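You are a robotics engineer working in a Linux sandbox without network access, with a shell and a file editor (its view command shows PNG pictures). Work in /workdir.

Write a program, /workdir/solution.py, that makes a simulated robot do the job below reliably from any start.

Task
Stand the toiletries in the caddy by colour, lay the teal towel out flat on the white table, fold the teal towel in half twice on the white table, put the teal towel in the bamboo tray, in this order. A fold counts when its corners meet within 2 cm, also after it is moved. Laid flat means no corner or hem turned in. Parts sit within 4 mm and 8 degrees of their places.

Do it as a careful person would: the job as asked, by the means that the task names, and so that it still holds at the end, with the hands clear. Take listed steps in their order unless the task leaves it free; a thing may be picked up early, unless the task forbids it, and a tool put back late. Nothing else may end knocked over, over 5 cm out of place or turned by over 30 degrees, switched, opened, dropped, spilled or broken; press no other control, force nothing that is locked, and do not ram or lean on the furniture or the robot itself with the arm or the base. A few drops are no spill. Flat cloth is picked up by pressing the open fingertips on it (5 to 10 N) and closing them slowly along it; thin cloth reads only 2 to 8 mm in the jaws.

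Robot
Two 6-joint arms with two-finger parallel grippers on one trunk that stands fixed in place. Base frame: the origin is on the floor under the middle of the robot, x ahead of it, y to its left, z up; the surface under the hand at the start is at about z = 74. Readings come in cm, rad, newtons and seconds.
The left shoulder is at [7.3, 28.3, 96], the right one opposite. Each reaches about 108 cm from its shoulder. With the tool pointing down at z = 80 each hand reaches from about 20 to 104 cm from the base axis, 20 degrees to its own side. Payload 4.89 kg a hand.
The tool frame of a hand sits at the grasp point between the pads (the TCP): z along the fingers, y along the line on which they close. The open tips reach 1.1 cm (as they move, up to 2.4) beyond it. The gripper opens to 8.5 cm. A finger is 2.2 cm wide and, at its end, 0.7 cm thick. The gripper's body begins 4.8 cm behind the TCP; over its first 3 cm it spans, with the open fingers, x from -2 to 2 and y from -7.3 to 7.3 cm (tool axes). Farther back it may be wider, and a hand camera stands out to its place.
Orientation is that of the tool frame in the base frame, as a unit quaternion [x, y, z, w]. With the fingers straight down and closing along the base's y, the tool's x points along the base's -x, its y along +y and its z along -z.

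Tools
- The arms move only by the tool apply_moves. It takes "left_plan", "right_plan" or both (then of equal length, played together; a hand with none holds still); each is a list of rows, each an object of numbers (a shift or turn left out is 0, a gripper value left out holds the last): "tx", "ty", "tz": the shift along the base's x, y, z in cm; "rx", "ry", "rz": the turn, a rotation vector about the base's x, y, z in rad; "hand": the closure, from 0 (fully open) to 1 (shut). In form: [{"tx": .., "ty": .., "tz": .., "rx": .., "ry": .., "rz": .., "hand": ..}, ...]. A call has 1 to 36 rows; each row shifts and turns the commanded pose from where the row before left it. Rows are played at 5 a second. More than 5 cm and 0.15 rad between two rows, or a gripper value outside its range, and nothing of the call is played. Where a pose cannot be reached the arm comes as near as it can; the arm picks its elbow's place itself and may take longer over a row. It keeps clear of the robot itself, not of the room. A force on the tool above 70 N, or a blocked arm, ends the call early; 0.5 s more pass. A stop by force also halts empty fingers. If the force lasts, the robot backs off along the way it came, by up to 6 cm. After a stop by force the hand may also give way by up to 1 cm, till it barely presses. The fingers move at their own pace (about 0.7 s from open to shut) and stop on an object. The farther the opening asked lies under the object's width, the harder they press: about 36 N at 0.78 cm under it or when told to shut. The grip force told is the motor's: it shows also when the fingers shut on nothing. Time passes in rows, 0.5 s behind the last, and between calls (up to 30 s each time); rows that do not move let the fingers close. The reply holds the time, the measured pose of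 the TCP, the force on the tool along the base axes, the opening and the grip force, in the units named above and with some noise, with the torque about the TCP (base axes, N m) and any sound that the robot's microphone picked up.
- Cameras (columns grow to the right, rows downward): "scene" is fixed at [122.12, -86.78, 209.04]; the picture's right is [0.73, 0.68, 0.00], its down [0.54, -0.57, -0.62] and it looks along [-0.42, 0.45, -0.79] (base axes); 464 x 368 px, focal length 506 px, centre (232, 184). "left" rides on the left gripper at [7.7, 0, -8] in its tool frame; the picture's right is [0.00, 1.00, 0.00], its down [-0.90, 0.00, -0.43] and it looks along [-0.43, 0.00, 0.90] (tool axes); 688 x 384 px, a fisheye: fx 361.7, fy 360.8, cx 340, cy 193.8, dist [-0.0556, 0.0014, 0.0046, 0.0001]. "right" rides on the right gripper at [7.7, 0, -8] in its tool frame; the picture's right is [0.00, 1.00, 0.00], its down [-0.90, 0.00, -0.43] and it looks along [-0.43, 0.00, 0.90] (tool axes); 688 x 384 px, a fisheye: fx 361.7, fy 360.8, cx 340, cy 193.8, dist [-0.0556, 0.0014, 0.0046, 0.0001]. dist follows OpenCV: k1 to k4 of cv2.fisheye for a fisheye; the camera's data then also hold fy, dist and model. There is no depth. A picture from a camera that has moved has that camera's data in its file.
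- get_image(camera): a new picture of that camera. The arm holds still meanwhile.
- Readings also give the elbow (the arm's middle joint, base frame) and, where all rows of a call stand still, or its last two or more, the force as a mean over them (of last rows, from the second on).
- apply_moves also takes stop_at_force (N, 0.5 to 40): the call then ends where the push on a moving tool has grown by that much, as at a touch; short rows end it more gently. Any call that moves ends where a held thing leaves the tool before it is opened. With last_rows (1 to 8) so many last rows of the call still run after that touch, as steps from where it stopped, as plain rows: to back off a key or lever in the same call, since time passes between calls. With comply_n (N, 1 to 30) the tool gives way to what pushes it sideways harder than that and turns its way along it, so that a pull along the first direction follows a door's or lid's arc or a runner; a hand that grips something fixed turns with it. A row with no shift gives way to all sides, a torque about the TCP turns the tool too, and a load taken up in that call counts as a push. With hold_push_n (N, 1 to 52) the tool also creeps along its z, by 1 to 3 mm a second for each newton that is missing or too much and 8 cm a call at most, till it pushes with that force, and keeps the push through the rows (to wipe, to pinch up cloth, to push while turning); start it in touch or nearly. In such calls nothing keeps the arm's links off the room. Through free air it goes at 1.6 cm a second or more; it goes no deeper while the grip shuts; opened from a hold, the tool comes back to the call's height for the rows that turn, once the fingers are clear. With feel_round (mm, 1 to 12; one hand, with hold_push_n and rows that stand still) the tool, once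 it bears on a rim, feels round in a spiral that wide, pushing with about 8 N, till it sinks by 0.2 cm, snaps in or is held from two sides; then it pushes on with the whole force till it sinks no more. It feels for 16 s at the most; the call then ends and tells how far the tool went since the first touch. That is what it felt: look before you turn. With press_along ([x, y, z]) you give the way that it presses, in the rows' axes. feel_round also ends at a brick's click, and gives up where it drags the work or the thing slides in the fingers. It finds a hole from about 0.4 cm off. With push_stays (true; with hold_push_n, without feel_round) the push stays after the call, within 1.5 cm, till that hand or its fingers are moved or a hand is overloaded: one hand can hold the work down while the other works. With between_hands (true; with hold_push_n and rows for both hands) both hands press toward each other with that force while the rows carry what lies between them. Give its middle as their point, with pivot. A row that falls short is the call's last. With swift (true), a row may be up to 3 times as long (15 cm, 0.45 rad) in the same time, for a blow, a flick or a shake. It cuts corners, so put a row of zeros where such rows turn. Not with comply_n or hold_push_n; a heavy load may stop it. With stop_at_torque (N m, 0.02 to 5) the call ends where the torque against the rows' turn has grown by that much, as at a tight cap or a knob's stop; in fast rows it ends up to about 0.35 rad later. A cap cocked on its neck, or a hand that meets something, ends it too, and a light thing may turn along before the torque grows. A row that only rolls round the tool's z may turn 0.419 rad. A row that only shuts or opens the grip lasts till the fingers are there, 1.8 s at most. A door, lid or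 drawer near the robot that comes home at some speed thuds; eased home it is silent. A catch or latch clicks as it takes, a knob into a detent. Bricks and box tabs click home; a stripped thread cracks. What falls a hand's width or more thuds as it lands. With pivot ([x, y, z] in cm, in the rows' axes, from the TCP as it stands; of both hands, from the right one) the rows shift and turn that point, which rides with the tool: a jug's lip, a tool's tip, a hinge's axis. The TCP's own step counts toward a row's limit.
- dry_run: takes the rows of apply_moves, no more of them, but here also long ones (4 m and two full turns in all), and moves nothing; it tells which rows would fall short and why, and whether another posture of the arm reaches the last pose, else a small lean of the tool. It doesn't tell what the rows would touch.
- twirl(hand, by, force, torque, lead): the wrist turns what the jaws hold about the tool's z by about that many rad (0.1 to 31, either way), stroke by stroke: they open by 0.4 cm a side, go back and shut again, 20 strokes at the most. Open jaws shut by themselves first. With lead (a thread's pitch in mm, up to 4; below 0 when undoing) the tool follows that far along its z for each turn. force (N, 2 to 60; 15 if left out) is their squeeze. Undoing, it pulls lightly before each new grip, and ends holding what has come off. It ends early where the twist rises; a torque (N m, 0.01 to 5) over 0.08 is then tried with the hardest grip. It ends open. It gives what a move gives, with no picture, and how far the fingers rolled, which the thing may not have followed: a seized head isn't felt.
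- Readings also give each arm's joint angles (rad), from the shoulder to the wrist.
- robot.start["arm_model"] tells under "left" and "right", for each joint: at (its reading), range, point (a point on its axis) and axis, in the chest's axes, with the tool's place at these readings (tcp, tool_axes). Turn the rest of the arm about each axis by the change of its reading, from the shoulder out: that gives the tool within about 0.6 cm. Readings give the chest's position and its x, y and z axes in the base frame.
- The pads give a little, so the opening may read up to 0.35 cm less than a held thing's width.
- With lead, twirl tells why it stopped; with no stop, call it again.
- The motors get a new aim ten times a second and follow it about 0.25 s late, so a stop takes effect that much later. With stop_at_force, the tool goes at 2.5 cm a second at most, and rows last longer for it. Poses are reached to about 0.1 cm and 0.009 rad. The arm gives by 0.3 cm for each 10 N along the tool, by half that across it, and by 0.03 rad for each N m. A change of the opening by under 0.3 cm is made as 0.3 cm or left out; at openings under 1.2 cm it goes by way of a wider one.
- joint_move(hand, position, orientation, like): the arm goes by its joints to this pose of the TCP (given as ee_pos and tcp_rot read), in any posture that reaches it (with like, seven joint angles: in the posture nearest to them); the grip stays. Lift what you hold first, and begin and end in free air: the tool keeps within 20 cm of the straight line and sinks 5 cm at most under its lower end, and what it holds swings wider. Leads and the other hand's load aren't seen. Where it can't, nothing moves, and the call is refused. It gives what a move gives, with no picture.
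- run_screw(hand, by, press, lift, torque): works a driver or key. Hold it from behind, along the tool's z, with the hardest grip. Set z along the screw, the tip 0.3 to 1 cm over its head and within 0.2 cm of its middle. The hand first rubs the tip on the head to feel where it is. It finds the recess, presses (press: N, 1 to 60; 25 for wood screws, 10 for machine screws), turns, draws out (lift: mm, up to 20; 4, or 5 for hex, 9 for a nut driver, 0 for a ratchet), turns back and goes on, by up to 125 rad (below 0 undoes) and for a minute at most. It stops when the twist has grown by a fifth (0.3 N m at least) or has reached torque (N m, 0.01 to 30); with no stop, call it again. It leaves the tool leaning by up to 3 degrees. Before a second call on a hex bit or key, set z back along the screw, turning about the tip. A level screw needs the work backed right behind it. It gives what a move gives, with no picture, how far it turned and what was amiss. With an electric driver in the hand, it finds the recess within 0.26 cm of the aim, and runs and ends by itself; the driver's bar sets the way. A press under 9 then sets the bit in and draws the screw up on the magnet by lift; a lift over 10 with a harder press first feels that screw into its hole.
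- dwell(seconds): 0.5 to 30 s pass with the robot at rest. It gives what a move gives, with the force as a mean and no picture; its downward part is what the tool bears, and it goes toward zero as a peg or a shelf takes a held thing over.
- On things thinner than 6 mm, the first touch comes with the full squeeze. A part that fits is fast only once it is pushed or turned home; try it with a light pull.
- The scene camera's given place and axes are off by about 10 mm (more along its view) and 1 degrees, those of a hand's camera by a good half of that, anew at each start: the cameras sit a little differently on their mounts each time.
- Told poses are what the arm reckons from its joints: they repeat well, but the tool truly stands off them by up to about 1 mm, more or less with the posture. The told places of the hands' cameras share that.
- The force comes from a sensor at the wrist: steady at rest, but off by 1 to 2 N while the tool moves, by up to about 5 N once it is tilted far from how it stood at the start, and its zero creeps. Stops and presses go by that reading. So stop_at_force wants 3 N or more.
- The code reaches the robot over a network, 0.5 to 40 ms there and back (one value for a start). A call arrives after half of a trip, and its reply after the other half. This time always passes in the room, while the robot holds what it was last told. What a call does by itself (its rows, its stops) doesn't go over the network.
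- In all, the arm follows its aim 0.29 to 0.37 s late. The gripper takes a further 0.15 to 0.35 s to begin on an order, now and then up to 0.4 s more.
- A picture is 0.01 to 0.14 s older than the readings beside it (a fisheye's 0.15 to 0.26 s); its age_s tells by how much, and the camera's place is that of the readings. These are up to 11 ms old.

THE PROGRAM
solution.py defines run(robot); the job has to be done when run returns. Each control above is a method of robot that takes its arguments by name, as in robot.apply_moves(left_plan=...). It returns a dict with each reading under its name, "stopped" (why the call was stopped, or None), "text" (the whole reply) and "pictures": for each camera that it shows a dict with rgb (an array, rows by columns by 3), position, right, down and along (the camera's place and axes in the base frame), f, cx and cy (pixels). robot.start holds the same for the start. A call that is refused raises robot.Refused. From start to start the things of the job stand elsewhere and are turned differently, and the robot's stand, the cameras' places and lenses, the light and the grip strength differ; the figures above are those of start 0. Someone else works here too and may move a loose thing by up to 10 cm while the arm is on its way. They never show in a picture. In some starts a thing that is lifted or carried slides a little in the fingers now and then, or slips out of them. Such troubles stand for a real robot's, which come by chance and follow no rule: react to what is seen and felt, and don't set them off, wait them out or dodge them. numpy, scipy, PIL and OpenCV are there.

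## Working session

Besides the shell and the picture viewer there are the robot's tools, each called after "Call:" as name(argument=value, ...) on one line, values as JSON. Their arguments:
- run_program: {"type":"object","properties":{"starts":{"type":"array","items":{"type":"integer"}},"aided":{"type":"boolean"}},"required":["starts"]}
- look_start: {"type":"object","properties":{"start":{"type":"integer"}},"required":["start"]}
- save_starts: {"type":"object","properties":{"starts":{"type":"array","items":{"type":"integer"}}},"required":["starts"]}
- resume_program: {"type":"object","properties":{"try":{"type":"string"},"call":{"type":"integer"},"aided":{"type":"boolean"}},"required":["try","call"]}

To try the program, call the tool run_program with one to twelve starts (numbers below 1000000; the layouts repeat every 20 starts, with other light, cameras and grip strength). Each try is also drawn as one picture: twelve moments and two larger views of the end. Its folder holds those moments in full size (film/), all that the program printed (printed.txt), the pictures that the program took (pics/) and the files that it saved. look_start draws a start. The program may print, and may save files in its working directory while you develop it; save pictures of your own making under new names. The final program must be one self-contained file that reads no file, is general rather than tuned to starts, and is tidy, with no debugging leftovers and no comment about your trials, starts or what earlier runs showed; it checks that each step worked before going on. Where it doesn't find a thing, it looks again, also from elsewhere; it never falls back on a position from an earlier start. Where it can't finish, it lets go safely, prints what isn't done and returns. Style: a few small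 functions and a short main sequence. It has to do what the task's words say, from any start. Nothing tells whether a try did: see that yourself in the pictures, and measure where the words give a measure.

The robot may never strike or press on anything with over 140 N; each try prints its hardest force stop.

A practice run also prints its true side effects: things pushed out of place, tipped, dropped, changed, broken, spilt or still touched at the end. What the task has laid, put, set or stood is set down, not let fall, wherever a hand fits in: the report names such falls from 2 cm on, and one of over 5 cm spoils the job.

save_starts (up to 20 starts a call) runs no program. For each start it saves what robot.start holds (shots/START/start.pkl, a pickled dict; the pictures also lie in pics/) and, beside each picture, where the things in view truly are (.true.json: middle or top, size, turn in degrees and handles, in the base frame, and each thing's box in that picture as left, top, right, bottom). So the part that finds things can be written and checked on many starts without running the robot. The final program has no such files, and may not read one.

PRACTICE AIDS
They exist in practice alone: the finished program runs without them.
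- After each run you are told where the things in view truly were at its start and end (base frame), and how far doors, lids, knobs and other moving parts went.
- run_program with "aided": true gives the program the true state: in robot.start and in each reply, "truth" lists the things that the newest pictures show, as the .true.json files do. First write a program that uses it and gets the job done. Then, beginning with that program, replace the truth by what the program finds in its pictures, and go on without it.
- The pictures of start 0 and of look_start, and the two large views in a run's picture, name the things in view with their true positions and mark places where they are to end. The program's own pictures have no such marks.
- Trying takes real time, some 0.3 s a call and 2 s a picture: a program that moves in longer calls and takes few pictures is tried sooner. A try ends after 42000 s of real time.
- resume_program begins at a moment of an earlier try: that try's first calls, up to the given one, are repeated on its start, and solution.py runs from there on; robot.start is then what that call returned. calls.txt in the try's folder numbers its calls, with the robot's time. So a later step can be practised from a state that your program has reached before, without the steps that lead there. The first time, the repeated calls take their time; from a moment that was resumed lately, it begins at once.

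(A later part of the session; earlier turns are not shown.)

```bash
cd /workdir; ls; ls dev src; wc -l src/*.py; cat src/a_core.py src/b_move.py
```

```text
dev
pics
runs
shots
solution.py
src
start0
dev:
base0.py
build.sh
caddies.py
cal.pkl
cam.py
core_tmp.py
data.py
dbg.py
kin.py
lib.py
m.png
m1.png
main_items.py
main_x1.py
main_x2.py
main_x3.py
main_x4.py
mkres.py
mont.py
near.py
res.py
sc0.png
sc1.png
sc2.png
sc3.png
src_011
t_c.py
t_c2.py
t_cal.py
t_collect.py
t_f.py
t_i.py
t_l.py
t_m.py
t_o.py
t_p.py
t_s.py
t_w.py
tops.py
x0.py

src:
a_core.py
b_move.py
c_view.py
d_find.py
e_items.py
f_towel.py
g_cloth.py
  192 src/a_core.py
  158 src/b_move.py
  199 src/c_view.py
  177 src/d_find.py
  338 src/e_items.py
  107 src/f_towel.py
  209 src/g_cloth.py
 1380 total
"""Stand the toiletries in the caddy, spread the towel, fold it twice and put it in the tray.

Lengths are in cm and angles in rad, in the base frame. A hand's pose is (x, y, z, yaw, pitch):
the point between the shut fingertips, the turn about the vertical, and the lean about the line
on which the fingers close. The hand's camera is on the side opposite to the yaw's direction,
and a positive pitch swings the fingertips toward that side.
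"""
import contextlib
import itertools

import cv2
import numpy as np
from scipy import ndimage, optimize
from scipy.spatial.transform import Rotation

LEFT, RIGHT = "left", "right"
BOTH = (LEFT, RIGHT)
SIDE = {LEFT: 1, RIGHT: -1}
TIP = 2.4            # the shut fingertips, beyond the TCP
OPEN = 8.5
LOOK_DOWN = 0.44     # the pitch at which a hand's camera looks straight down
TABLE_Z = 74.0
CRUISE_Z = 91.0      # fingertips at this height pass over all that stands on the table
WALL_GAP = 6.5       # how far the arms may reach past the table's left edge, toward the wall
UP = np.array([0.0, 0.0, 1.0])


class Trouble(Exception):
    """A step that could not be done."""


# ---------------------------------------------------------------- geometry

def unit(angle):
    return np.stack([np.cos(angle), np.sin(angle)], -1)


def heading(v):
    v = np.asarray(v)
    return np.arctan2(v[..., 1], v[..., 0])


def wrap(angle, period=2 * np.pi):
    return (angle + period / 2) % period - period / 2


def norm(v):
    return np.linalg.norm(v, axis=-1)


def lifted(xy, z):
    """Points of the plane, put at height z."""
    xy = np.asarray(xy, float)
    return np.concatenate([xy, np.broadcast_to(np.asarray(z, float)[..., None], xy.shape[:-1] + (1,))], -1)


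def turned(xy, angle):
    c, s = np.cos(angle), np.sin(angle)
    return np.asarray(xy, float) @ np.array([[c, s], [-s, c]])


def grid(low, high, cell):
    lines = (np.arange(*line) for line in zip(low, high, np.broadcast_to(cell, 2)))
    return np.stack(np.meshgrid(*lines, indexing="ij"), -1)


def tool_axes(pose):
    """The tool's x, y and z axes as the columns of a matrix, for one pose or many."""
    pose = np.asarray(pose, float)
    c, s, cp, sp = np.cos(pose[..., 3]), np.sin(pose[..., 3]), np.cos(pose[..., 4]), np.sin(pose[..., 4])
    return np.stack([np.stack([-c * cp, -s * cp, sp], -1), np.stack([-s, c, 0 * c], -1),
                     np.stack([-c * sp, -s * sp, -cp], -1)], -1)


def raised(pose, by):
    return np.asarray(pose, float) + [0, 0, by, 0, 0]


def at_height(pose, z):
    pose = np.array(pose, float)
    pose[..., 2] = z
    return pose


def sampled(ways, step, turn=0.13):
    """Cut the hands' lines of poses into equally many steps, none longer than step and turn."""
    ways = np.array(ways, float)
    parts = [ways[:, :1]]
    for a, b in zip(ways.swapaxes(0, 1), ways.swapaxes(0, 1)[1:]):
        count = max(norm((b - a)[:, :3]).max() / step, norm((b - a)[:, 3:]).max() / turn)
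        parts.append(np.linspace(a, b, int(np.ceil(count)) + 1, axis=1)[:, 1:])
    return np.concatenate(parts, 1)


# ---------------------------------------------------------------- the robot's shape

def hand_balls(width):
    """Balls (x, y, z, radius; tool axes, from the shut fingertips) that fill the hand."""
    half, back = width / 2, 1.3 * (width / OPEN) ** 2.5
    finger = [(x, half + 0.35, -back - z, 0.45) for x in (-0.7, 0.7) for z in (0.45, 1.6, 2.8)]
    finger += [(0, half + 0.9, -back - 4.2, 1.3), (0, half + 2.0, -back - 5.4, 1.4),
               (0, 0.3 * width + 3.2, -7.8, 1.9), (0, 0.2 * width + 3.6, -10.0, 1.9)]
    body = [(0, 0, -9.2, 2.0), (0, 0, -12.5, 3.9), (0, 0, -16.5, 4.0), (-4.5, 0, -12.3, 2.5), (8.2, 0, -11.6, 2.2)]
    return np.array(finger + [(x, -y, z, r) for x, y, z, r in finger] + body)


def arm_shape(hand, poses, width):
    """For each pose: the balls of hand and forearm, those of upper arm and base, and the reach to spare."""
    poses = np.atleast_2d(np.asarray(poses, float))
    axes, side, upper, fore = tool_axes(poses), SIDE[hand], 42.5, 39.2
    base, z = np.array([6.0, 42.0 * side, 96.0]), axes[:, :, 2]
    wrist = poses[:, :3] - 26.6 * z
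    swing = heading(wrist - base) + side * np.arcsin(np.minimum(13.4 / norm((wrist - base)[:, :2]), 1))
    ahead, across = lifted(unit(swing), 0), lifted(unit(swing + np.pi / 2), 0)
    link = np.cross(z, across)
    link /= norm(link)[:, None] + 1e-9
    knuckle = wrist - 10 * link
    out, rise = ((knuckle - base) * ahead).sum(1), knuckle[:, 2] - base[2]
    span = np.hypot(out, rise)
    slope = np.arctan2(rise, out) + np.arccos(np.clip((upper ** 2 + span ** 2 - fore ** 2) / (2 * upper * span), -1, 1))
    elbow = base + upper * (np.cos(slope)[:, None] * ahead + np.sin(slope)[:, None] * UP)
    roll = np.arctan2((np.cross(-link, axes[:, :, 0]) * -z).sum(1), (-link * axes[:, :, 0]).sum(1))
    roll = poses[:, 3] - swing + wrap(roll - poses[:, 3] + swing)
    spare = np.min([upper + fore - 1.5 - span, span - 14, out - 6, 20 * (2.9 - np.abs(roll)),
                    20 * (0.9 - np.abs((z * across).sum(1)))], 0)
    inward = -side * across
    end = knuckle - 12.7 * inward
    own = hand_balls(width)
    moving = [(wrist + 6 * z, 4.0), (wrist, 4.4), (wrist - 2 * z, 4.4), (wrist - 5 * link, 4.0), (knuckle, 4.4),
              (knuckle - 2 * link, 4.4), (end + 6 * inward, 4.0), (end - 1.2 * inward, 4.6)]
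    moving += [(end + share * (elbow + 0.7 * inward - end), 4.6) for share in (0.18, 0.36, 0.54, 0.72)]
    fixed = [(base + 13.8 * inward + share * (elbow - base), radius)
             for share, radius in ((0, 7.3), (0.2, 5.6), (0.4, 5.4), (0.6, 5.4), (0.8, 5.6), (1, 7.3))]
    fixed += [(elbow + 0.7 * inward, 6.2), (base + 0 * elbow, 7.3), (base - 10 * UP + 0 * elbow, 7.6)]
    moving, fixed = (np.stack([lifted(p, r) for p, r in balls], 1) for balls in (moving, fixed))
    placed = lifted(poses[:, None, :3] + np.einsum("nij,kj->nki", axes, own[:, :3]), own[:, 3])
    return np.concatenate([placed, moving], 1), fixed, spare


def ball_gap(a, b):
    """The least gap between two sets of balls, for each pose."""
    gaps = norm(a[:, :, None, :3] - b[:, None, :, :3]) - a[:, :, None, 3] - b[:, None, :, 3]
    return gaps.min((1, 2))


def arms_gap(left, right, width=OPEN):
    """The gap between the two arms, for each pair of poses."""
    a, b = (np.concatenate(arm_shape(hand, poses, width)[:2], 1) for hand, poses in zip(BOTH, (left, right)))
    coarse = a[0, :, 3] > 1
    return ball_gap(a[:, coarse], b[:, coarse])


class Room:
    """The table with the wall and fence beside it, and what stands on it as posts: x, y, radius, top."""

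    def __init__(self):
        self.low, self.high = np.array([20.0, -70.0]), np.array([90.0, 49.0])
        self.posts, self.items = {}, {}
        self.caddy = self.tray = None

    def post_gap(self, balls, but=()):
        gaps = np.full(balls.shape[:2], 10.0)
        for posts in (p for name, p in self.posts.items() if name not in but and len(p)):
            reach = np.ptp(posts[:, :2], axis=0) / 2 + posts[:, 2].max() + 10
            near = (np.abs(balls[..., :2] - posts[:, :2].mean(0)) < reach).all(-1)
            near &= balls[..., 2] - balls[..., 3] < posts[:, 3].max() + 5
            aside = norm(balls[near][:, None, :2] - posts[:, :2]) - posts[:, 2]
            above = balls[near][:, None, 2] - posts[:, 3]
            gap = np.hypot(np.maximum(aside, 0), np.maximum(above, 0)) + np.minimum(np.maximum(aside, above), 0)
            gaps[near] = np.minimum(gaps[near], gap.min(1) - balls[near][:, 3])
        return gaps.min(1)

    def free_gap(self, xy):
        """How far these points of the table are from its edges and from all that stands on it."""
        cells = grid(self.low - 1, self.high + 1.1, 1.0)
        posts = np.vstack(list(self.posts.values()))
        gaps = np.minimum((norm(cells[..., None, :] - posts[:, :2]) - posts[:, 2]).min(-1),
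                          np.minimum(cells - self.low, self.high - cells).min(-1))
        return ndimage.map_coordinates(gaps, np.moveaxis(xy - cells[0, 0], -1, 0), order=1, mode="nearest")

    def clearance(self, hand, poses, width=OPEN, but=()):
        """For each pose, how far the arm stays from touching anything or running out of reach."""
        moving, fixed, spare = arm_shape(hand, poses, width)
        every = np.concatenate([moving, fixed], 1)
        x, y, z, r = np.moveaxis(every, -1, 0)
        beam = np.hypot(np.maximum(x - 17, 0), np.maximum(z - 80, 0)) - r
        mast = np.hypot(x - 3, y) - 4 - r
        coarse = moving[:, moving[0, :, 3] > 1]
        gaps = [spare, self.post_gap(moving[:, :-4], but), ball_gap(coarse[:, :-6], fixed) + 1,
                (self.high[1] + WALL_GAP - y - r).min(1), (self.high[0] - 1 - x - r).min(1),
                beam[:, :-2].min(1), mast.min(1), (coarse[..., 2] - coarse[..., 3]).min(1) - TABLE_Z]
        return np.min(gaps, 0)


# ---------------------------------------------------------------- moving the arms

def closure(width):
    return float(np.clip(1 - width / OPEN, 0, 1))


class Arms:
    """Moves the hands between poses, clear of the room, and takes their pictures."""

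    def __init__(self, robot, room):
        self.robot, self.room = robot, room
        self.pose, self.aim, self.mount = {}, {}, {hand: np.zeros(6) for hand in BOTH}
        for hand in BOTH:
            self.pose[hand] = np.zeros(5)
        self.note(robot.start, BOTH)

    def note(self, reply, hands):
        """Take the hands' poses from a reply; their aim lies deeper by what the arm gives."""
        self.reply = reply
        for hand in hands:
            tcp, axes = np.array(reply[hand + "_ee_pos"]), Rotation.from_quat(reply[hand + "_tcp_rot"]).as_matrix()
            yaw = self.pose[hand][3] + wrap(heading(axes[:, 1]) - np.pi / 2 - self.pose[hand][3])
            self.pose[hand] = np.r_[tcp + TIP * axes[:, 2], yaw, np.arctan2(axes[2, 0], -axes[2, 2])]
            if hand in self.aim and np.abs(self.aim[hand][1] - axes).max() < 0.02:
                axes = self.aim[hand][1]
            push = self.force(hand)[2]
            self.aim[hand] = tcp - 0.03 * push * (push > 3) * UP, axes

    def force(self, hand):
        return np.array(self.reply[hand + "_force"])

    def width(self, hand):
        return self.reply[hand + "_gripper_width"]

    def rows(self, hand, path):
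        rows, (tcp, axes) = [], self.aim[hand]
        for pose in path:
            new_axes = tool_axes(pose)
            new_tcp = pose[:3] - TIP * new_axes[:, 2]
            change = np.r_[new_tcp - tcp, Rotation.from_matrix(new_axes @ axes.T).as_rotvec()]
            rows.append(dict(zip(("tx", "ty", "tz", "rx", "ry", "rz"), change.tolist())))
            tcp, axes = new_tcp, new_axes
        return rows, (tcp, axes)

    def move(self, ways, step=4.2, width=None, persist=True, **options):
        """Take each hand along its line of poses, both in step. Returns why that ended early, if it did.

        With persist, the hands go on even if what they hold slips out.
        """
        hands = list(ways)
        paths = sampled([np.vstack([self.pose[hand], ways[hand]]) for hand in hands], step)[:, 1:]
        while paths.size:
            plans, count = {}, min(paths.shape[1], 36)
            for hand, path in zip(hands, paths[:, :count]):
                plans[hand + "_plan"], self.aim[hand] = self.rows(hand, path)
                self.pose[hand] = path[-1]
                if width is not None:
                    plans[hand + "_plan"][0]["hand"] = closure(width)
            self.note(self.robot.apply_moves(**plans, **options), hands)
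            now, stopped = np.array([self.pose[hand] for hand in hands])[:, None], self.reply["stopped"]
            apart = norm((paths[:, :count] - now) * [1, 1, 1, 10, 10]).max(0)
            if stopped and persist and "left the tool" in stopped:
                count = apart.argmin()
            elif stopped or apart[-1] > 2.5:
                return stopped or "the arm fell short"
            paths = paths[:, count:]
            if paths.size:
                paths = sampled(np.concatenate([now, paths], 1), step * 1.01)[:, 1:]
        return None

    def grip(self, hands, widths, slide=(0, 0), **options):
        """Step the fingers through these openings, one to a row, sliding by so much for each cm they part."""
        shifts = np.outer(np.diff(widths, prepend=widths[0]), slide).tolist()
        rows = [{"hand": closure(width), "tx": x, "ty": y} for width, (x, y) in zip(widths, shifts)]
        self.note(self.robot.apply_moves(**{hand + "_plan": rows for hand in hands}, **options), hands)

    def clearance(self, ways, width=OPEN, others=None, ends=0):
        """The least gap on the ways of one hand or both: to each other and, but for so many legs at the ends, to the room."""
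        both = {**(others or self.pose), **dict(zip(ways, sampled(list(ways.values()), 4.0, 0.25)))}
        paths = sampled([way[ends:len(way) - ends] for way in ways.values()], 4.0, 0.25)
        paths = paths[:, min(ends, paths.shape[1] - 1):]
        return min(arms_gap(both[LEFT], both[RIGHT], width).min() - 0.5,
                   *(self.room.clearance(hand, path, width).min() for hand, path in zip(ways, paths)))

    def reaches(self, ways):
        """Whether the robot itself finds that it can follow these ways."""
        paths = sampled([np.vstack([self.pose[hand], way]) for hand, way in ways.items()], 15, 0.8)[:, 1:37]
        plans = {hand + "_plan": self.rows(hand, path)[0] for hand, path in zip(ways, paths)}
        with contextlib.suppress(self.robot.Refused):
            text = self.robot.dry_run(**plans)["text"]  #D
            if "fall short" in text: log("   dry", round(self.clearance(ways, 3, ends=1), 1), text[:200])  #D
            return "fall short" not in text  #D
            return "fall short" not in self.robot.dry_run(**plans)["text"]
        return False

    def routes(self, goals, floor):
        """Ways to the goals, up to floor, over and down: the straight one, then ever wider detours.

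        Where both hands go, one may wait for the other, or get out from under it before it rises.
        """
        chance = np.random.default_rng(0)
        for detour in np.linspace(0, 1, 250) ** 0.3:
            ways = {}
            for hand, goal in goals.items():
                first, last = (at_height(pose, max(pose[2], floor)) for pose in (self.pose[hand], goal))
                if len(goals) > 1 and detour * chance.random() > 0.4:
                    first = self.pose[hand]
                via = first + np.clip(np.c_[[1, 2]] / 3 + detour * chance.normal(0, 0.5), 0, 1) * (last - first)
                hub = chance.normal([50, 24 * SIDE[hand], first[2]], 10)
                via[:, :3] += detour * chance.random() * (hub - via[:, :3])
                via[:, 2] = np.maximum(via[:, 2], min(first[2], last[2]))
                ways[hand] = np.vstack([self.pose[hand], first, via, last, goal])
            yield ways

    def travel(self, goals, floor=CRUISE_Z, width=None, step=4.2):
        """Take hands to their goals by the first way that is well clear, or else by the clearest."""
        shape = max(width or 0, *(self.width(hand) for hand in goals))
        straight, narrow = next(self.routes(goals, floor)), []
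        at_start, at_goal = (self.clearance({hand: straight[hand][part] for hand in goals}, shape, ends=1) - 0.2
                             for part in ([0, 1, 1], [-2, -2, -1]))
        for ways in self.routes(goals, floor):
            gap = self.clearance(ways, shape, ends=1)
            if gap > min(max(at_start, 0.3), max(at_goal, -1), 2) and self.reaches(ways):
                break
            narrow += [(-gap, ways)] if gap > -0.5 else []
        else:
            ways = next((ways for _, ways in sorted(narrow, key=lambda way: way[0])[:4] if self.reaches(ways)), None)
        stopped = self.move(ways, step, width) if ways else "there is no clear way for the hands"
        if stopped:
            raise Trouble(stopped)

    def look(self, camera, wait=0.6):
        """A picture, taken once the arms have come to rest."""
        self.reply = self.robot.dwell(seconds=wait)
        picture = self.robot.get_image(camera=camera)["pictures"][camera]
        return View(picture, self.mount.get(camera))

    def inspect(self, hand, point, distance, yaw=0.0, pitch=LOOK_DOWN, floor=CRUISE_Z - 4):
        """A picture of this point, from the clear pose that is most like the one asked for."""
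        changes = sorted(itertools.product(np.arange(-3, 3.1, 0.25), (0, -0.2, 0.2, -0.4, 0.4, -0.6), (0, 4, 8)),
                         key=lambda change: np.abs(change) @ [1, 3, 0.15])
        poses = np.array([view_pose(point, distance + more, yaw + turn, pitch + lean) for turn, lean, more in changes])
        clear = (self.room.clearance(hand, poses) > 1.5) & (poses[:, 2] > floor)
        clear &= arms_gap(*(poses if h == hand else self.pose[h] for h in BOTH)) > 4
        for pose in poses[clear][:20:4]:
            with contextlib.suppress(Trouble):
                self.travel({hand: pose}, floor)
                break
        return self.look(hand)


def view_pose(point, distance, yaw, pitch=LOOK_DOWN):
    """The pose from which a hand's camera has this point a little above the middle of its picture."""
    axes = tool_axes([0, 0, 0, yaw, pitch])
    camera = point - distance * axes @ [-0.33, 0, 0.944]
    return np.r_[camera - axes @ [7.7, 0, -8 - TIP], yaw, pitch]
```

```bash
cd /workdir; cat src/f_towel.py src/g_cloth.py
```

```text
# ---------------------------------------------------------------- seeing the towel

TOWEL = np.array([27.5, 41.0])
CLOTH_Z = TABLE_Z + 0.4
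CELL = 0.2
WATCHING = {LEFT: [52, 17, 114, 0, 0.35], RIGHT: [66, -17, 112, 0, 0.2]}


def table_view(arms, camera, view=None):
    """A picture in which all that the other arm and the tall things cover counts as not seen."""
    view = view or arms.look(camera)
    posts = np.vstack(list(arms.room.posts.values()))
    posts = posts[posts[:, 3] > TABLE_Z + 3]
    balls = [np.c_[posts[:, :2], TABLE_Z + share * (posts[:, 3] - TABLE_Z - posts[:, 2] / 2), posts[:, 2] * 1.2]
             for share in (0.4, 0.6, 0.8, 1)]
    balls += [part[0] + [0, 0, 0, 1.5] for hand in BOTH
              for part in arm_shape(hand, arms.pose[hand], OPEN)[hand == camera:2]]
    for *middle, radius in np.vstack(balls):
        if (middle - view.position) @ view.axes[2] > 0:
            size = 1.1 * view.picture["f"] * radius / norm(middle - view.position)
            cv2.circle(view.clear, view.project(middle).astype(int).tolist(), int(size) + 1, 0, -1)
    return view


class Cloth:
    """The towel as it shows from above: the cells that it covers, its outline (anticlockwise) and its corners."""

    def __init__(self, room, views):
        self.origin = room.low - 5
        points = lifted(grid(self.origin, room.high + 5, CELL), CLOTH_Z)
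        votes = weights = best = 0
        for view in views:
            rays = view.position - points
            sight = view.sample(view.clear, points) * rays[..., 2] / norm(rays)
            weight = sight ** 6 / norm(rays) ** 2
            votes, weights = votes + weight * view.sample(view.colour("teal"), points), weights + weight
            best = np.maximum(best, sight)
        covered = ndimage.gaussian_filter(votes / (weights + 1e-12), 1) > 0.5
        covered = cv2.morphologyEx(covered.astype(np.uint8), cv2.MORPH_OPEN, np.ones((3, 3)))
        lines = cv2.findContours(covered, cv2.RETR_EXTERNAL, cv2.CHAIN_APPROX_NONE)[0]
        line = max(lines, key=cv2.contourArea, default=np.zeros((1, 1, 2), np.int32))
        self.area = cv2.contourArea(line) * CELL ** 2
        self.mask = cv2.drawContours(0 * covered, [line], 0, 1, -1)
        self.sight = ndimage.minimum_filter(best, 9)[line[:, 0, 1], line[:, 0, 0]]
        self.outline = ndimage.gaussian_filter1d(self.origin + CELL * line[:, 0, ::-1], 1, axis=0, mode="wrap")
        self.middle = self.origin + CELL * np.argwhere(self.mask).mean(0)
        back, ahead = (np.roll(self.outline, steps, 0) - self.outline for steps in (14, -14))
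        self.angles = (heading(back) - heading(ahead)) % (2 * np.pi)
        self.inward = unit(heading(ahead) + self.angles / 2)
        self.corners = np.nonzero((self.angles == ndimage.minimum_filter1d(self.angles, 25, mode="wrap"))
                                  & (self.angles < 2.4))[0]

    def between(self, first, last):
        """The outline from one of its points on to another."""
        return np.roll(self.outline, -first, 0)[:(last - first) % len(self.outline) + 1]

    def bulge(self, first, last):
        """How far the outline strays from the straight line between two of its points."""
        part = self.between(first, last) - self.outline[first]
        return np.abs(turned(part, -heading(part[-1]))[:, 1]).max()

    def rectangle(self):
        """The four corners, if the outline has just four straight sides that meet squarely; else None."""
        four = np.sort(sorted(self.corners, key=lambda k: self.angles[k])[:4])
        if len(four) < 4 or max(self.bulge(a, b) for a, b in zip(four, np.roll(four, -1))) > 1.3:
            return None
        corners = self.outline[four] - 0.25 * self.inward[four]
        directions = heading(np.roll(corners, -1, 0) - corners)
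        square = np.abs(wrap(directions - np.roll(directions, 1) - np.pi / 2)).max() < 0.16
        return corners if square and np.abs(self.angles[four] - np.pi / 2).max() < 0.45 else None

    def drift(self, view, xy):
        """How far the cloth round xy lies from where it was seen, and the area that does not match even so."""
        first = np.round((xy - self.origin) / CELL).astype(int)
        points = self.origin + CELL * (first + grid([-60, -60], [61, 61], 1))
        seen = evidence([view], "teal", lifted(points, CLOTH_Z)).astype(np.float32)
        known = np.pad(self.mask, 68)[first[0]:first[0] + 137, first[1]:first[1] + 137]
        fits = cv2.matchTemplate(2 * known.astype(np.float32) - 1, seen, cv2.TM_CCORR)
        shifts = -CELL * grid([-8, -8], [9, 9], 1)
        misses = (np.abs(seen).sum() - fits) / 2 * CELL ** 2 + 0.8 * norm(shifts)
        return shifts.reshape(-1, 2)[misses.argmin()], misses.min()


def see_towel(arms):
    """Look the table over from above, till the whole outline of the towel has been seen steeply."""
    room = arms.room
    arms.travel(WATCHING)
    arms.grip(BOTH, [OPEN])
    views = [table_view(arms, hand) for hand in BOTH]
    spots = list(room.low + TABLE_SIZE * [[0.25, 0.25], [0.25, 0.7], [0.7, 0.25], [0.7, 0.7]])
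    for _ in range(7):
        cloth = Cloth(room, views)
        log("   cloth", len(views), round(cloth.area), round(cloth.sight.min(), 2))  #D
        if cloth.area > 100 and cloth.sight.min() > 0.75:
            break
        spot = cloth.outline[cloth.sight.argmin()] if cloth.area > 100 or not spots else spots.pop(0)
        hand = LEFT if spot[1] > 0 else RIGHT
        views.append(table_view(arms, hand, arms.inspect(hand, lifted(spot, TABLE_Z), 42 + len(views), 0, 0.3)))
    if cloth.area < 100:
        raise Trouble("the towel is not to be seen")
    return cloth


def sides(corners):
    return norm(np.roll(corners, -1, 0) - corners)


# ---------------------------------------------------------------- holding cloth

PINCH = 4.6          # the opening with which the fingertips are set on the cloth
LOW = TABLE_Z + 0.9  # fingertips that hold cloth just off the table
HOVER = TABLE_Z + 9
ARMS_APART = 0.5


def way_gaps(arms, hand, ways, width):
    """The least clearance along each of many ways."""
    return arms.room.clearance(hand, ways.reshape(-1, 5), width).reshape(ways.shape[:2]).min(1)


def variants(points, yaw):
    """Ways that take the fingertips through these points, with the hand turned by half turns and leaning."""
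    return np.array([lifted(lifted(points, wrap(yaw, np.pi) + flip * np.pi), pitch)
                     for flip in (0, 1, -1) for pitch in (0, 0.15, -0.15, 0.3, -0.3)])


def assign(arms, grips, width, choices=BOTH):
    """All clear ways to give each grip, an array of ways to choose from, a hand and one of them; best first."""
    found = []
    for hands in itertools.permutations(choices, len(grips)):
        short = []
        for hand, ways in zip(hands, grips):
            gaps = np.minimum(way_gaps(arms, hand, ways, width), 2.0)
            costs = 4 * np.abs(ways[:, 0, 4]) + 0.15 * np.abs(ways[:, :, 3]).max(1)
            costs += 0.004 * norm(ways[:, :, :2] - [20, 42 * SIDE[hand]]).max(1)
            short.append([(gaps[k], costs[k], ways[k]) for k in np.argsort(costs) if gaps[k] > 0.3])
        for choice in itertools.product(*short):
            gaps, costs, ways = zip(*choice)
            ways = dict(zip(hands, ways))
            gap = min(*gaps, arms_gap(*(ways.get(hand, ASIDE[hand]) for hand in BOTH), width).min() - ARMS_APART)
            found += [(sum(costs) - gap, ways)] if gap > 0.3 else []
    return [ways for _, ways in sorted(found, key=lambda entry: entry[0])]


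def pinch(arms, cloth, poses, opening=PINCH, force=7, leeway=25):
    """Press the open fingertips on the cloth and close them slowly along it, if it still lies as it was seen.

    Returns whether all of these hands then hold it.
    """
    hands = list(poses)
    arms.travel({hand: at_height(poses[hand], HOVER) if hand in poses else ASIDE[hand] for hand in BOTH},
                floor=HOVER + 3, width=opening)
    drifts = [cloth.drift(table_view(arms, hand), poses[hand][:2]) for hand in hands]
    log("   drift", [(d[0].round(1).tolist(), round(d[1])) for d in drifts])  #D
    if max(miss for _, miss in drifts) > leeway:
        return False
    for hand, (shift, _) in zip(hands, drifts):
        pose = poses[hand] + np.r_[shift, 0, 0, 0]
        arms.move({hand: [at_height(pose, HOVER - 2)]})
        arms.move({hand: [at_height(pose, TABLE_Z + 0.7)]}, step=0.5, stop_at_force=4)
    closing = [opening] * 3 + list(np.linspace(opening, 0, int(2 * opening) + 1)) + [0]
    arms.grip(hands, closing, hold_push_n=force, press_along=[0, 0, -1])
    log("   pinch", [(hand, round(arms.pose[hand][2], 1), arms.width(hand)) for hand in hands])  #D
    if not arms.reply["stopped"]:
        arms.move({hand: [raised(arms.pose[hand], 1.5)] for hand in hands}, step=0.8)
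        if holds_cloth(arms, hands):
            return True
    release(arms, hands, opening, (0, 0))
    return False


def holds_cloth(arms, hands):
    return all(0.12 < arms.width(hand) < 3 for hand in hands)


def release(arms, hands, opening=PINCH, smooth=None):
    """Open and rise. To smooth the pinched fold out, the fingertips bear on it as they part and slide this way."""
    widths = list(np.linspace(1.2, opening + 0.6, int(opening) + 2))
    if smooth is not None:
        arms.grip(hands, [0] * 4 + widths, smooth, hold_push_n=3, press_along=[0, 0, -1])
    arms.grip(hands, widths if smooth is None else widths[-1:])
    arms.move({hand: [raised(arms.pose[hand], up) for up in (1, 3, 9)] for hand in hands}, step=2.0)


def stretch(arms, most=2.5):
    """Draw the hands apart till the cloth between them is taut."""
    apart = np.r_[unit(heading(arms.pose[LEFT] - arms.pose[RIGHT])), 0, 0, 0]
    span = norm((arms.pose[LEFT] - arms.pose[RIGHT])[:2])  #D
    arms.move({hand: [arms.pose[hand] + most * SIDE[hand] * apart] for hand in BOTH}, step=0.12, stop_at_force=4)
    log("   stretch", span, norm((arms.pose[LEFT] - arms.pose[RIGHT])[:2]), (arms.force(RIGHT) - arms.force(LEFT)) @ apart[:3] / 2)  #D


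# ---------------------------------------------------------------- laying the towel out

def free_stretches(room, hang, breadth):
    """Rows of start, direction, extra pull and merit, for drawing hanging cloth out over the table."""
    starts = grid(room.low + 3, room.high, 2.5).reshape(-1, 2)
    starts = starts[(room.free_gap(starts) > 4) & (starts[:, 0] < 85) & (np.abs(starts[:, 1]) < 40)]
    angles, found = np.arange(-np.pi, np.pi, np.pi / 12), []
    for extra in (10, 5, 1):
        swept = grid([-1, -0.5], [hang + extra + 4.1, 0.51], np.array([(hang + extra + 5) / 10, 1 / 8]))
        swept = np.array([turned(swept.reshape(-1, 2) * [1, breadth], angle) for angle in angles])
        gaps = room.free_gap(starts[:, None, None] + swept).min(2)
        i, j = np.nonzero(gaps > 1)
        middles = starts[i] + (extra + hang / 2) * unit(angles[j])
        merit = np.minimum(gaps[i, j], 4) + 0.1 * extra - 0.08 * norm(middles - [56, -3])
        found.append(np.c_[starts[i], angles[j], np.full(len(i), extra), merit])
    return np.vstack(found)


def drawing_ways(poses, options, hang, heights):
    """Ways, by option and hand, that lift the cloth, bring it over the start, turning as one, and draw it out.

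    The fingertips' heights are those after the lift, over the start, and at the end.
    """
    going, drawing = np.array([0, 1 / 3, 2 / 3, 1, 1, 1]), np.array([0, 0, 0, 0, 0.5, 1])
    here, starts, turns = poses[:, :2].mean(0), options[:, None, :2], going * options[:, 5:]
    pulls = (hang + options[:, 3:4]) * unit(options[:, 2])
    middles = here + going[:, None] * (starts - here) + drawing[:, None] * pulls[:, None]
    z = np.interp(going + drawing, [0, 1, 2], heights)
    ways = [lifted(lifted(lifted(middles + norm(pose[:2] - here) * unit(heading(pose[:2] - here) + turns), z),
                          pose[3] + turns), pose[4] * (1 - going)) for pose in poses]
    return np.stack(ways, 1)


def plan_drawing(arms, poses, options, facing, period, hang, heights):
    """The ways for the best of these stretches that the hands can follow from their poses, or None.

    Without turning, the hands would have to draw toward facing, give or take period.
    """
    room, hands, leaning = arms.room, list(poses), np.array([0, 1 / 3, 2 / 3, 1, 0.5, 0])
    turns = wrap(options[:, 2] - facing, period)
    options = np.c_[options, turns][np.argsort(0.5 * np.abs(turns) - options[:, 4])][:4000]
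    for first in range(0, len(options), 100):
        ways = drawing_ways(np.array(list(poses.values())), options[first:first + 100], hang, heights)
        under = np.linspace(ways[:, 0, 1:3, :2], ways[:, -1, 1:3, :2], 5, axis=1).reshape(len(ways), 10, 2)
        clear = room.post_gap(lifted(lifted(under, TABLE_Z + 7), 3)) > 1
        for k, hand in enumerate(hands):
            leans = np.array([ways[:, k] + lean * np.outer(leaning, [0, 0, 0, 0, 1]) for lean in (0, 0.6, -0.6)])
            gaps = np.minimum(way_gaps(arms, hand, leans.reshape(-1, 6, 5), 1).reshape(3, -1), [[2], [1.9], [1.9]])
            ways[:, k] = leans[gaps.argmax(0), np.arange(len(ways))]
            clear &= gaps.max(0) > 1
        for way in ways[clear][:8]:
            if arms.clearance(dict(zip(hands, way)), 1, ASIDE) > 0.3:
                return dict(zip(hands, way))
    return None


def holds_to_try(cloth, let_go_at, tries):
    """Where to take the towel up next, best first: the corners, the length that will hang, and its breadth.

    Best is a straight edge as long as one of the towel's own, by both of its ends. Failing that, the two
    ends of a diagonal, or else a single tip: from either, the towel falls open further.
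    """
    found = []
    doubt = {k: 3 * max(cloth.angles[k] - 1.75, 0) + 1.5 * max(1.3 - cloth.angles[k], 0)
             + 1.5 * (norm(let_go_at - cloth.outline[k]) < 7).any() for k in cloth.corners}
    for a, b in itertools.permutations(cloth.corners, 2):
        length, bulge = norm(cloth.outline[a] - cloth.outline[b]), cloth.bulge(a, b)
        for edge, other in (TOWEL, TOWEL[::-1]):
            if -3.5 < length - edge < 1.5 and bulge < 3 and cloth.area > 380:
                found.append((10 - doubt[a] - doubt[b] - bulge - 0.6 * abs(length - edge), (a, b), other - 3, edge))
        if a < b and length > norm(TOWEL) - 5 and tries % 4 != 3:
            found.append((4.5 - 0.5 * (doubt[a] + doubt[b]) - 0.3 * abs(length - norm(TOWEL)), (a, b), 24, length))
    for k in cloth.corners:
        far = norm(let_go_at - cloth.outline[k]).min() if len(let_go_at) else norm(cloth.outline[k] - cloth.middle)
        found.append((0.03 * far - 1 - 0.5 * abs(cloth.angles[k] - 1.5), (k,), norm(TOWEL) - 3, 18))
    log("   holds", [(round(float(f[0]), 1), [cloth.outline[k].round(0).tolist() for k in f[1]]) for f in sorted(found, reverse=True)[:4]])  #D
    return [hold[1:] for hold in sorted(found, reverse=True)]


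def plan_lay(arms, points, yaw, opening, drawing, choices=BOTH):
    """The poses that pinch the cloth at these points and the ways on from there by plan_drawing; or None."""
    grips = [variants([[*xy, z] for z in (LOW, HOVER, drawing[-1][0])], yaw) for xy in points]
    for ways in assign(arms, grips, opening, choices)[:4]:
        poses = {hand: way[0] for hand, way in ways.items()}
        ways = plan_drawing(arms, poses, *drawing)
        log("   plan", np.round(points, 1).tolist(), ways and {h: np.r_[poses[h][3:], w[[3, 5]].ravel()].round(1).tolist() for h, w in ways.items()}, ways and round(arms.clearance(ways, 1, ASIDE), 1))  #D
        if ways:
            return poses, ways
    return None


def lay(arms, cloth, poses, ways, opening, force=7, smooth=0.6, leeway=25):
    """Pinch the cloth, lift it till it hangs, draw it out and let go. Returns whether it was held throughout."""
    hands = list(ways)
    if not pinch(arms, cloth, poses, opening, force, leeway):
        return False
    stopped = arms.move({hand: ways[hand][:4] for hand in hands}, step=2.5)
    if len(hands) == 2 and holds_cloth(arms, hands):
        stretch(arms)
    arms.robot.dwell(seconds=1.5)
    DEBUG(arms, "   hangs", hands)  #D
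    stopped = arms.move({hand: ways[hand][4:] + np.r_[(arms.pose[hand] - ways[hand][3])[:2], 0, 0, 0] for hand in hands}, step=2.0) or stopped
    held = holds_cloth(arms, hands)
    log("   widths", [arms.width(hand) for hand in hands], stopped)  #D
    DEBUG(arms, "   down", hands)  #D
    way = ways[hands[0]]
    release(arms, hands, opening, None if smooth is None else smooth * unit(heading(way[5] - way[3])))
    return held


def spread(arms, cloth, let_go_at, tries):
    """Take the towel up and draw it out over the table once. Returns where the hands let go of it."""
    for corners, hang, breadth in holds_to_try(cloth, let_go_at, tries):
        points = [cloth.outline[k] + (1.9 + max(1.5 - cloth.angles[k], 0)) * cloth.inward[k] for k in corners]
        yaw = heading(points[1] - points[0] if len(points) == 2 else cloth.inward[corners[0]])
        facing, period = yaw - np.pi / 2 * (len(points) - 1), 2 * np.pi if breadth in TOWEL else np.pi
        plan = plan_lay(arms, points, yaw, PINCH, (free_stretches(arms.room, hang, breadth), facing, period, hang,
                                                   (LOW + 12, LOW + hang + 1.5, LOW)))
        if plan:
            lay(arms, cloth, *plan, PINCH, leeway=25 if cloth.area > 450 else 50)
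            return np.array([arms.pose[hand][:2] for hand in plan[0]])
    raise Trouble("there is no way to take the towel up")
```

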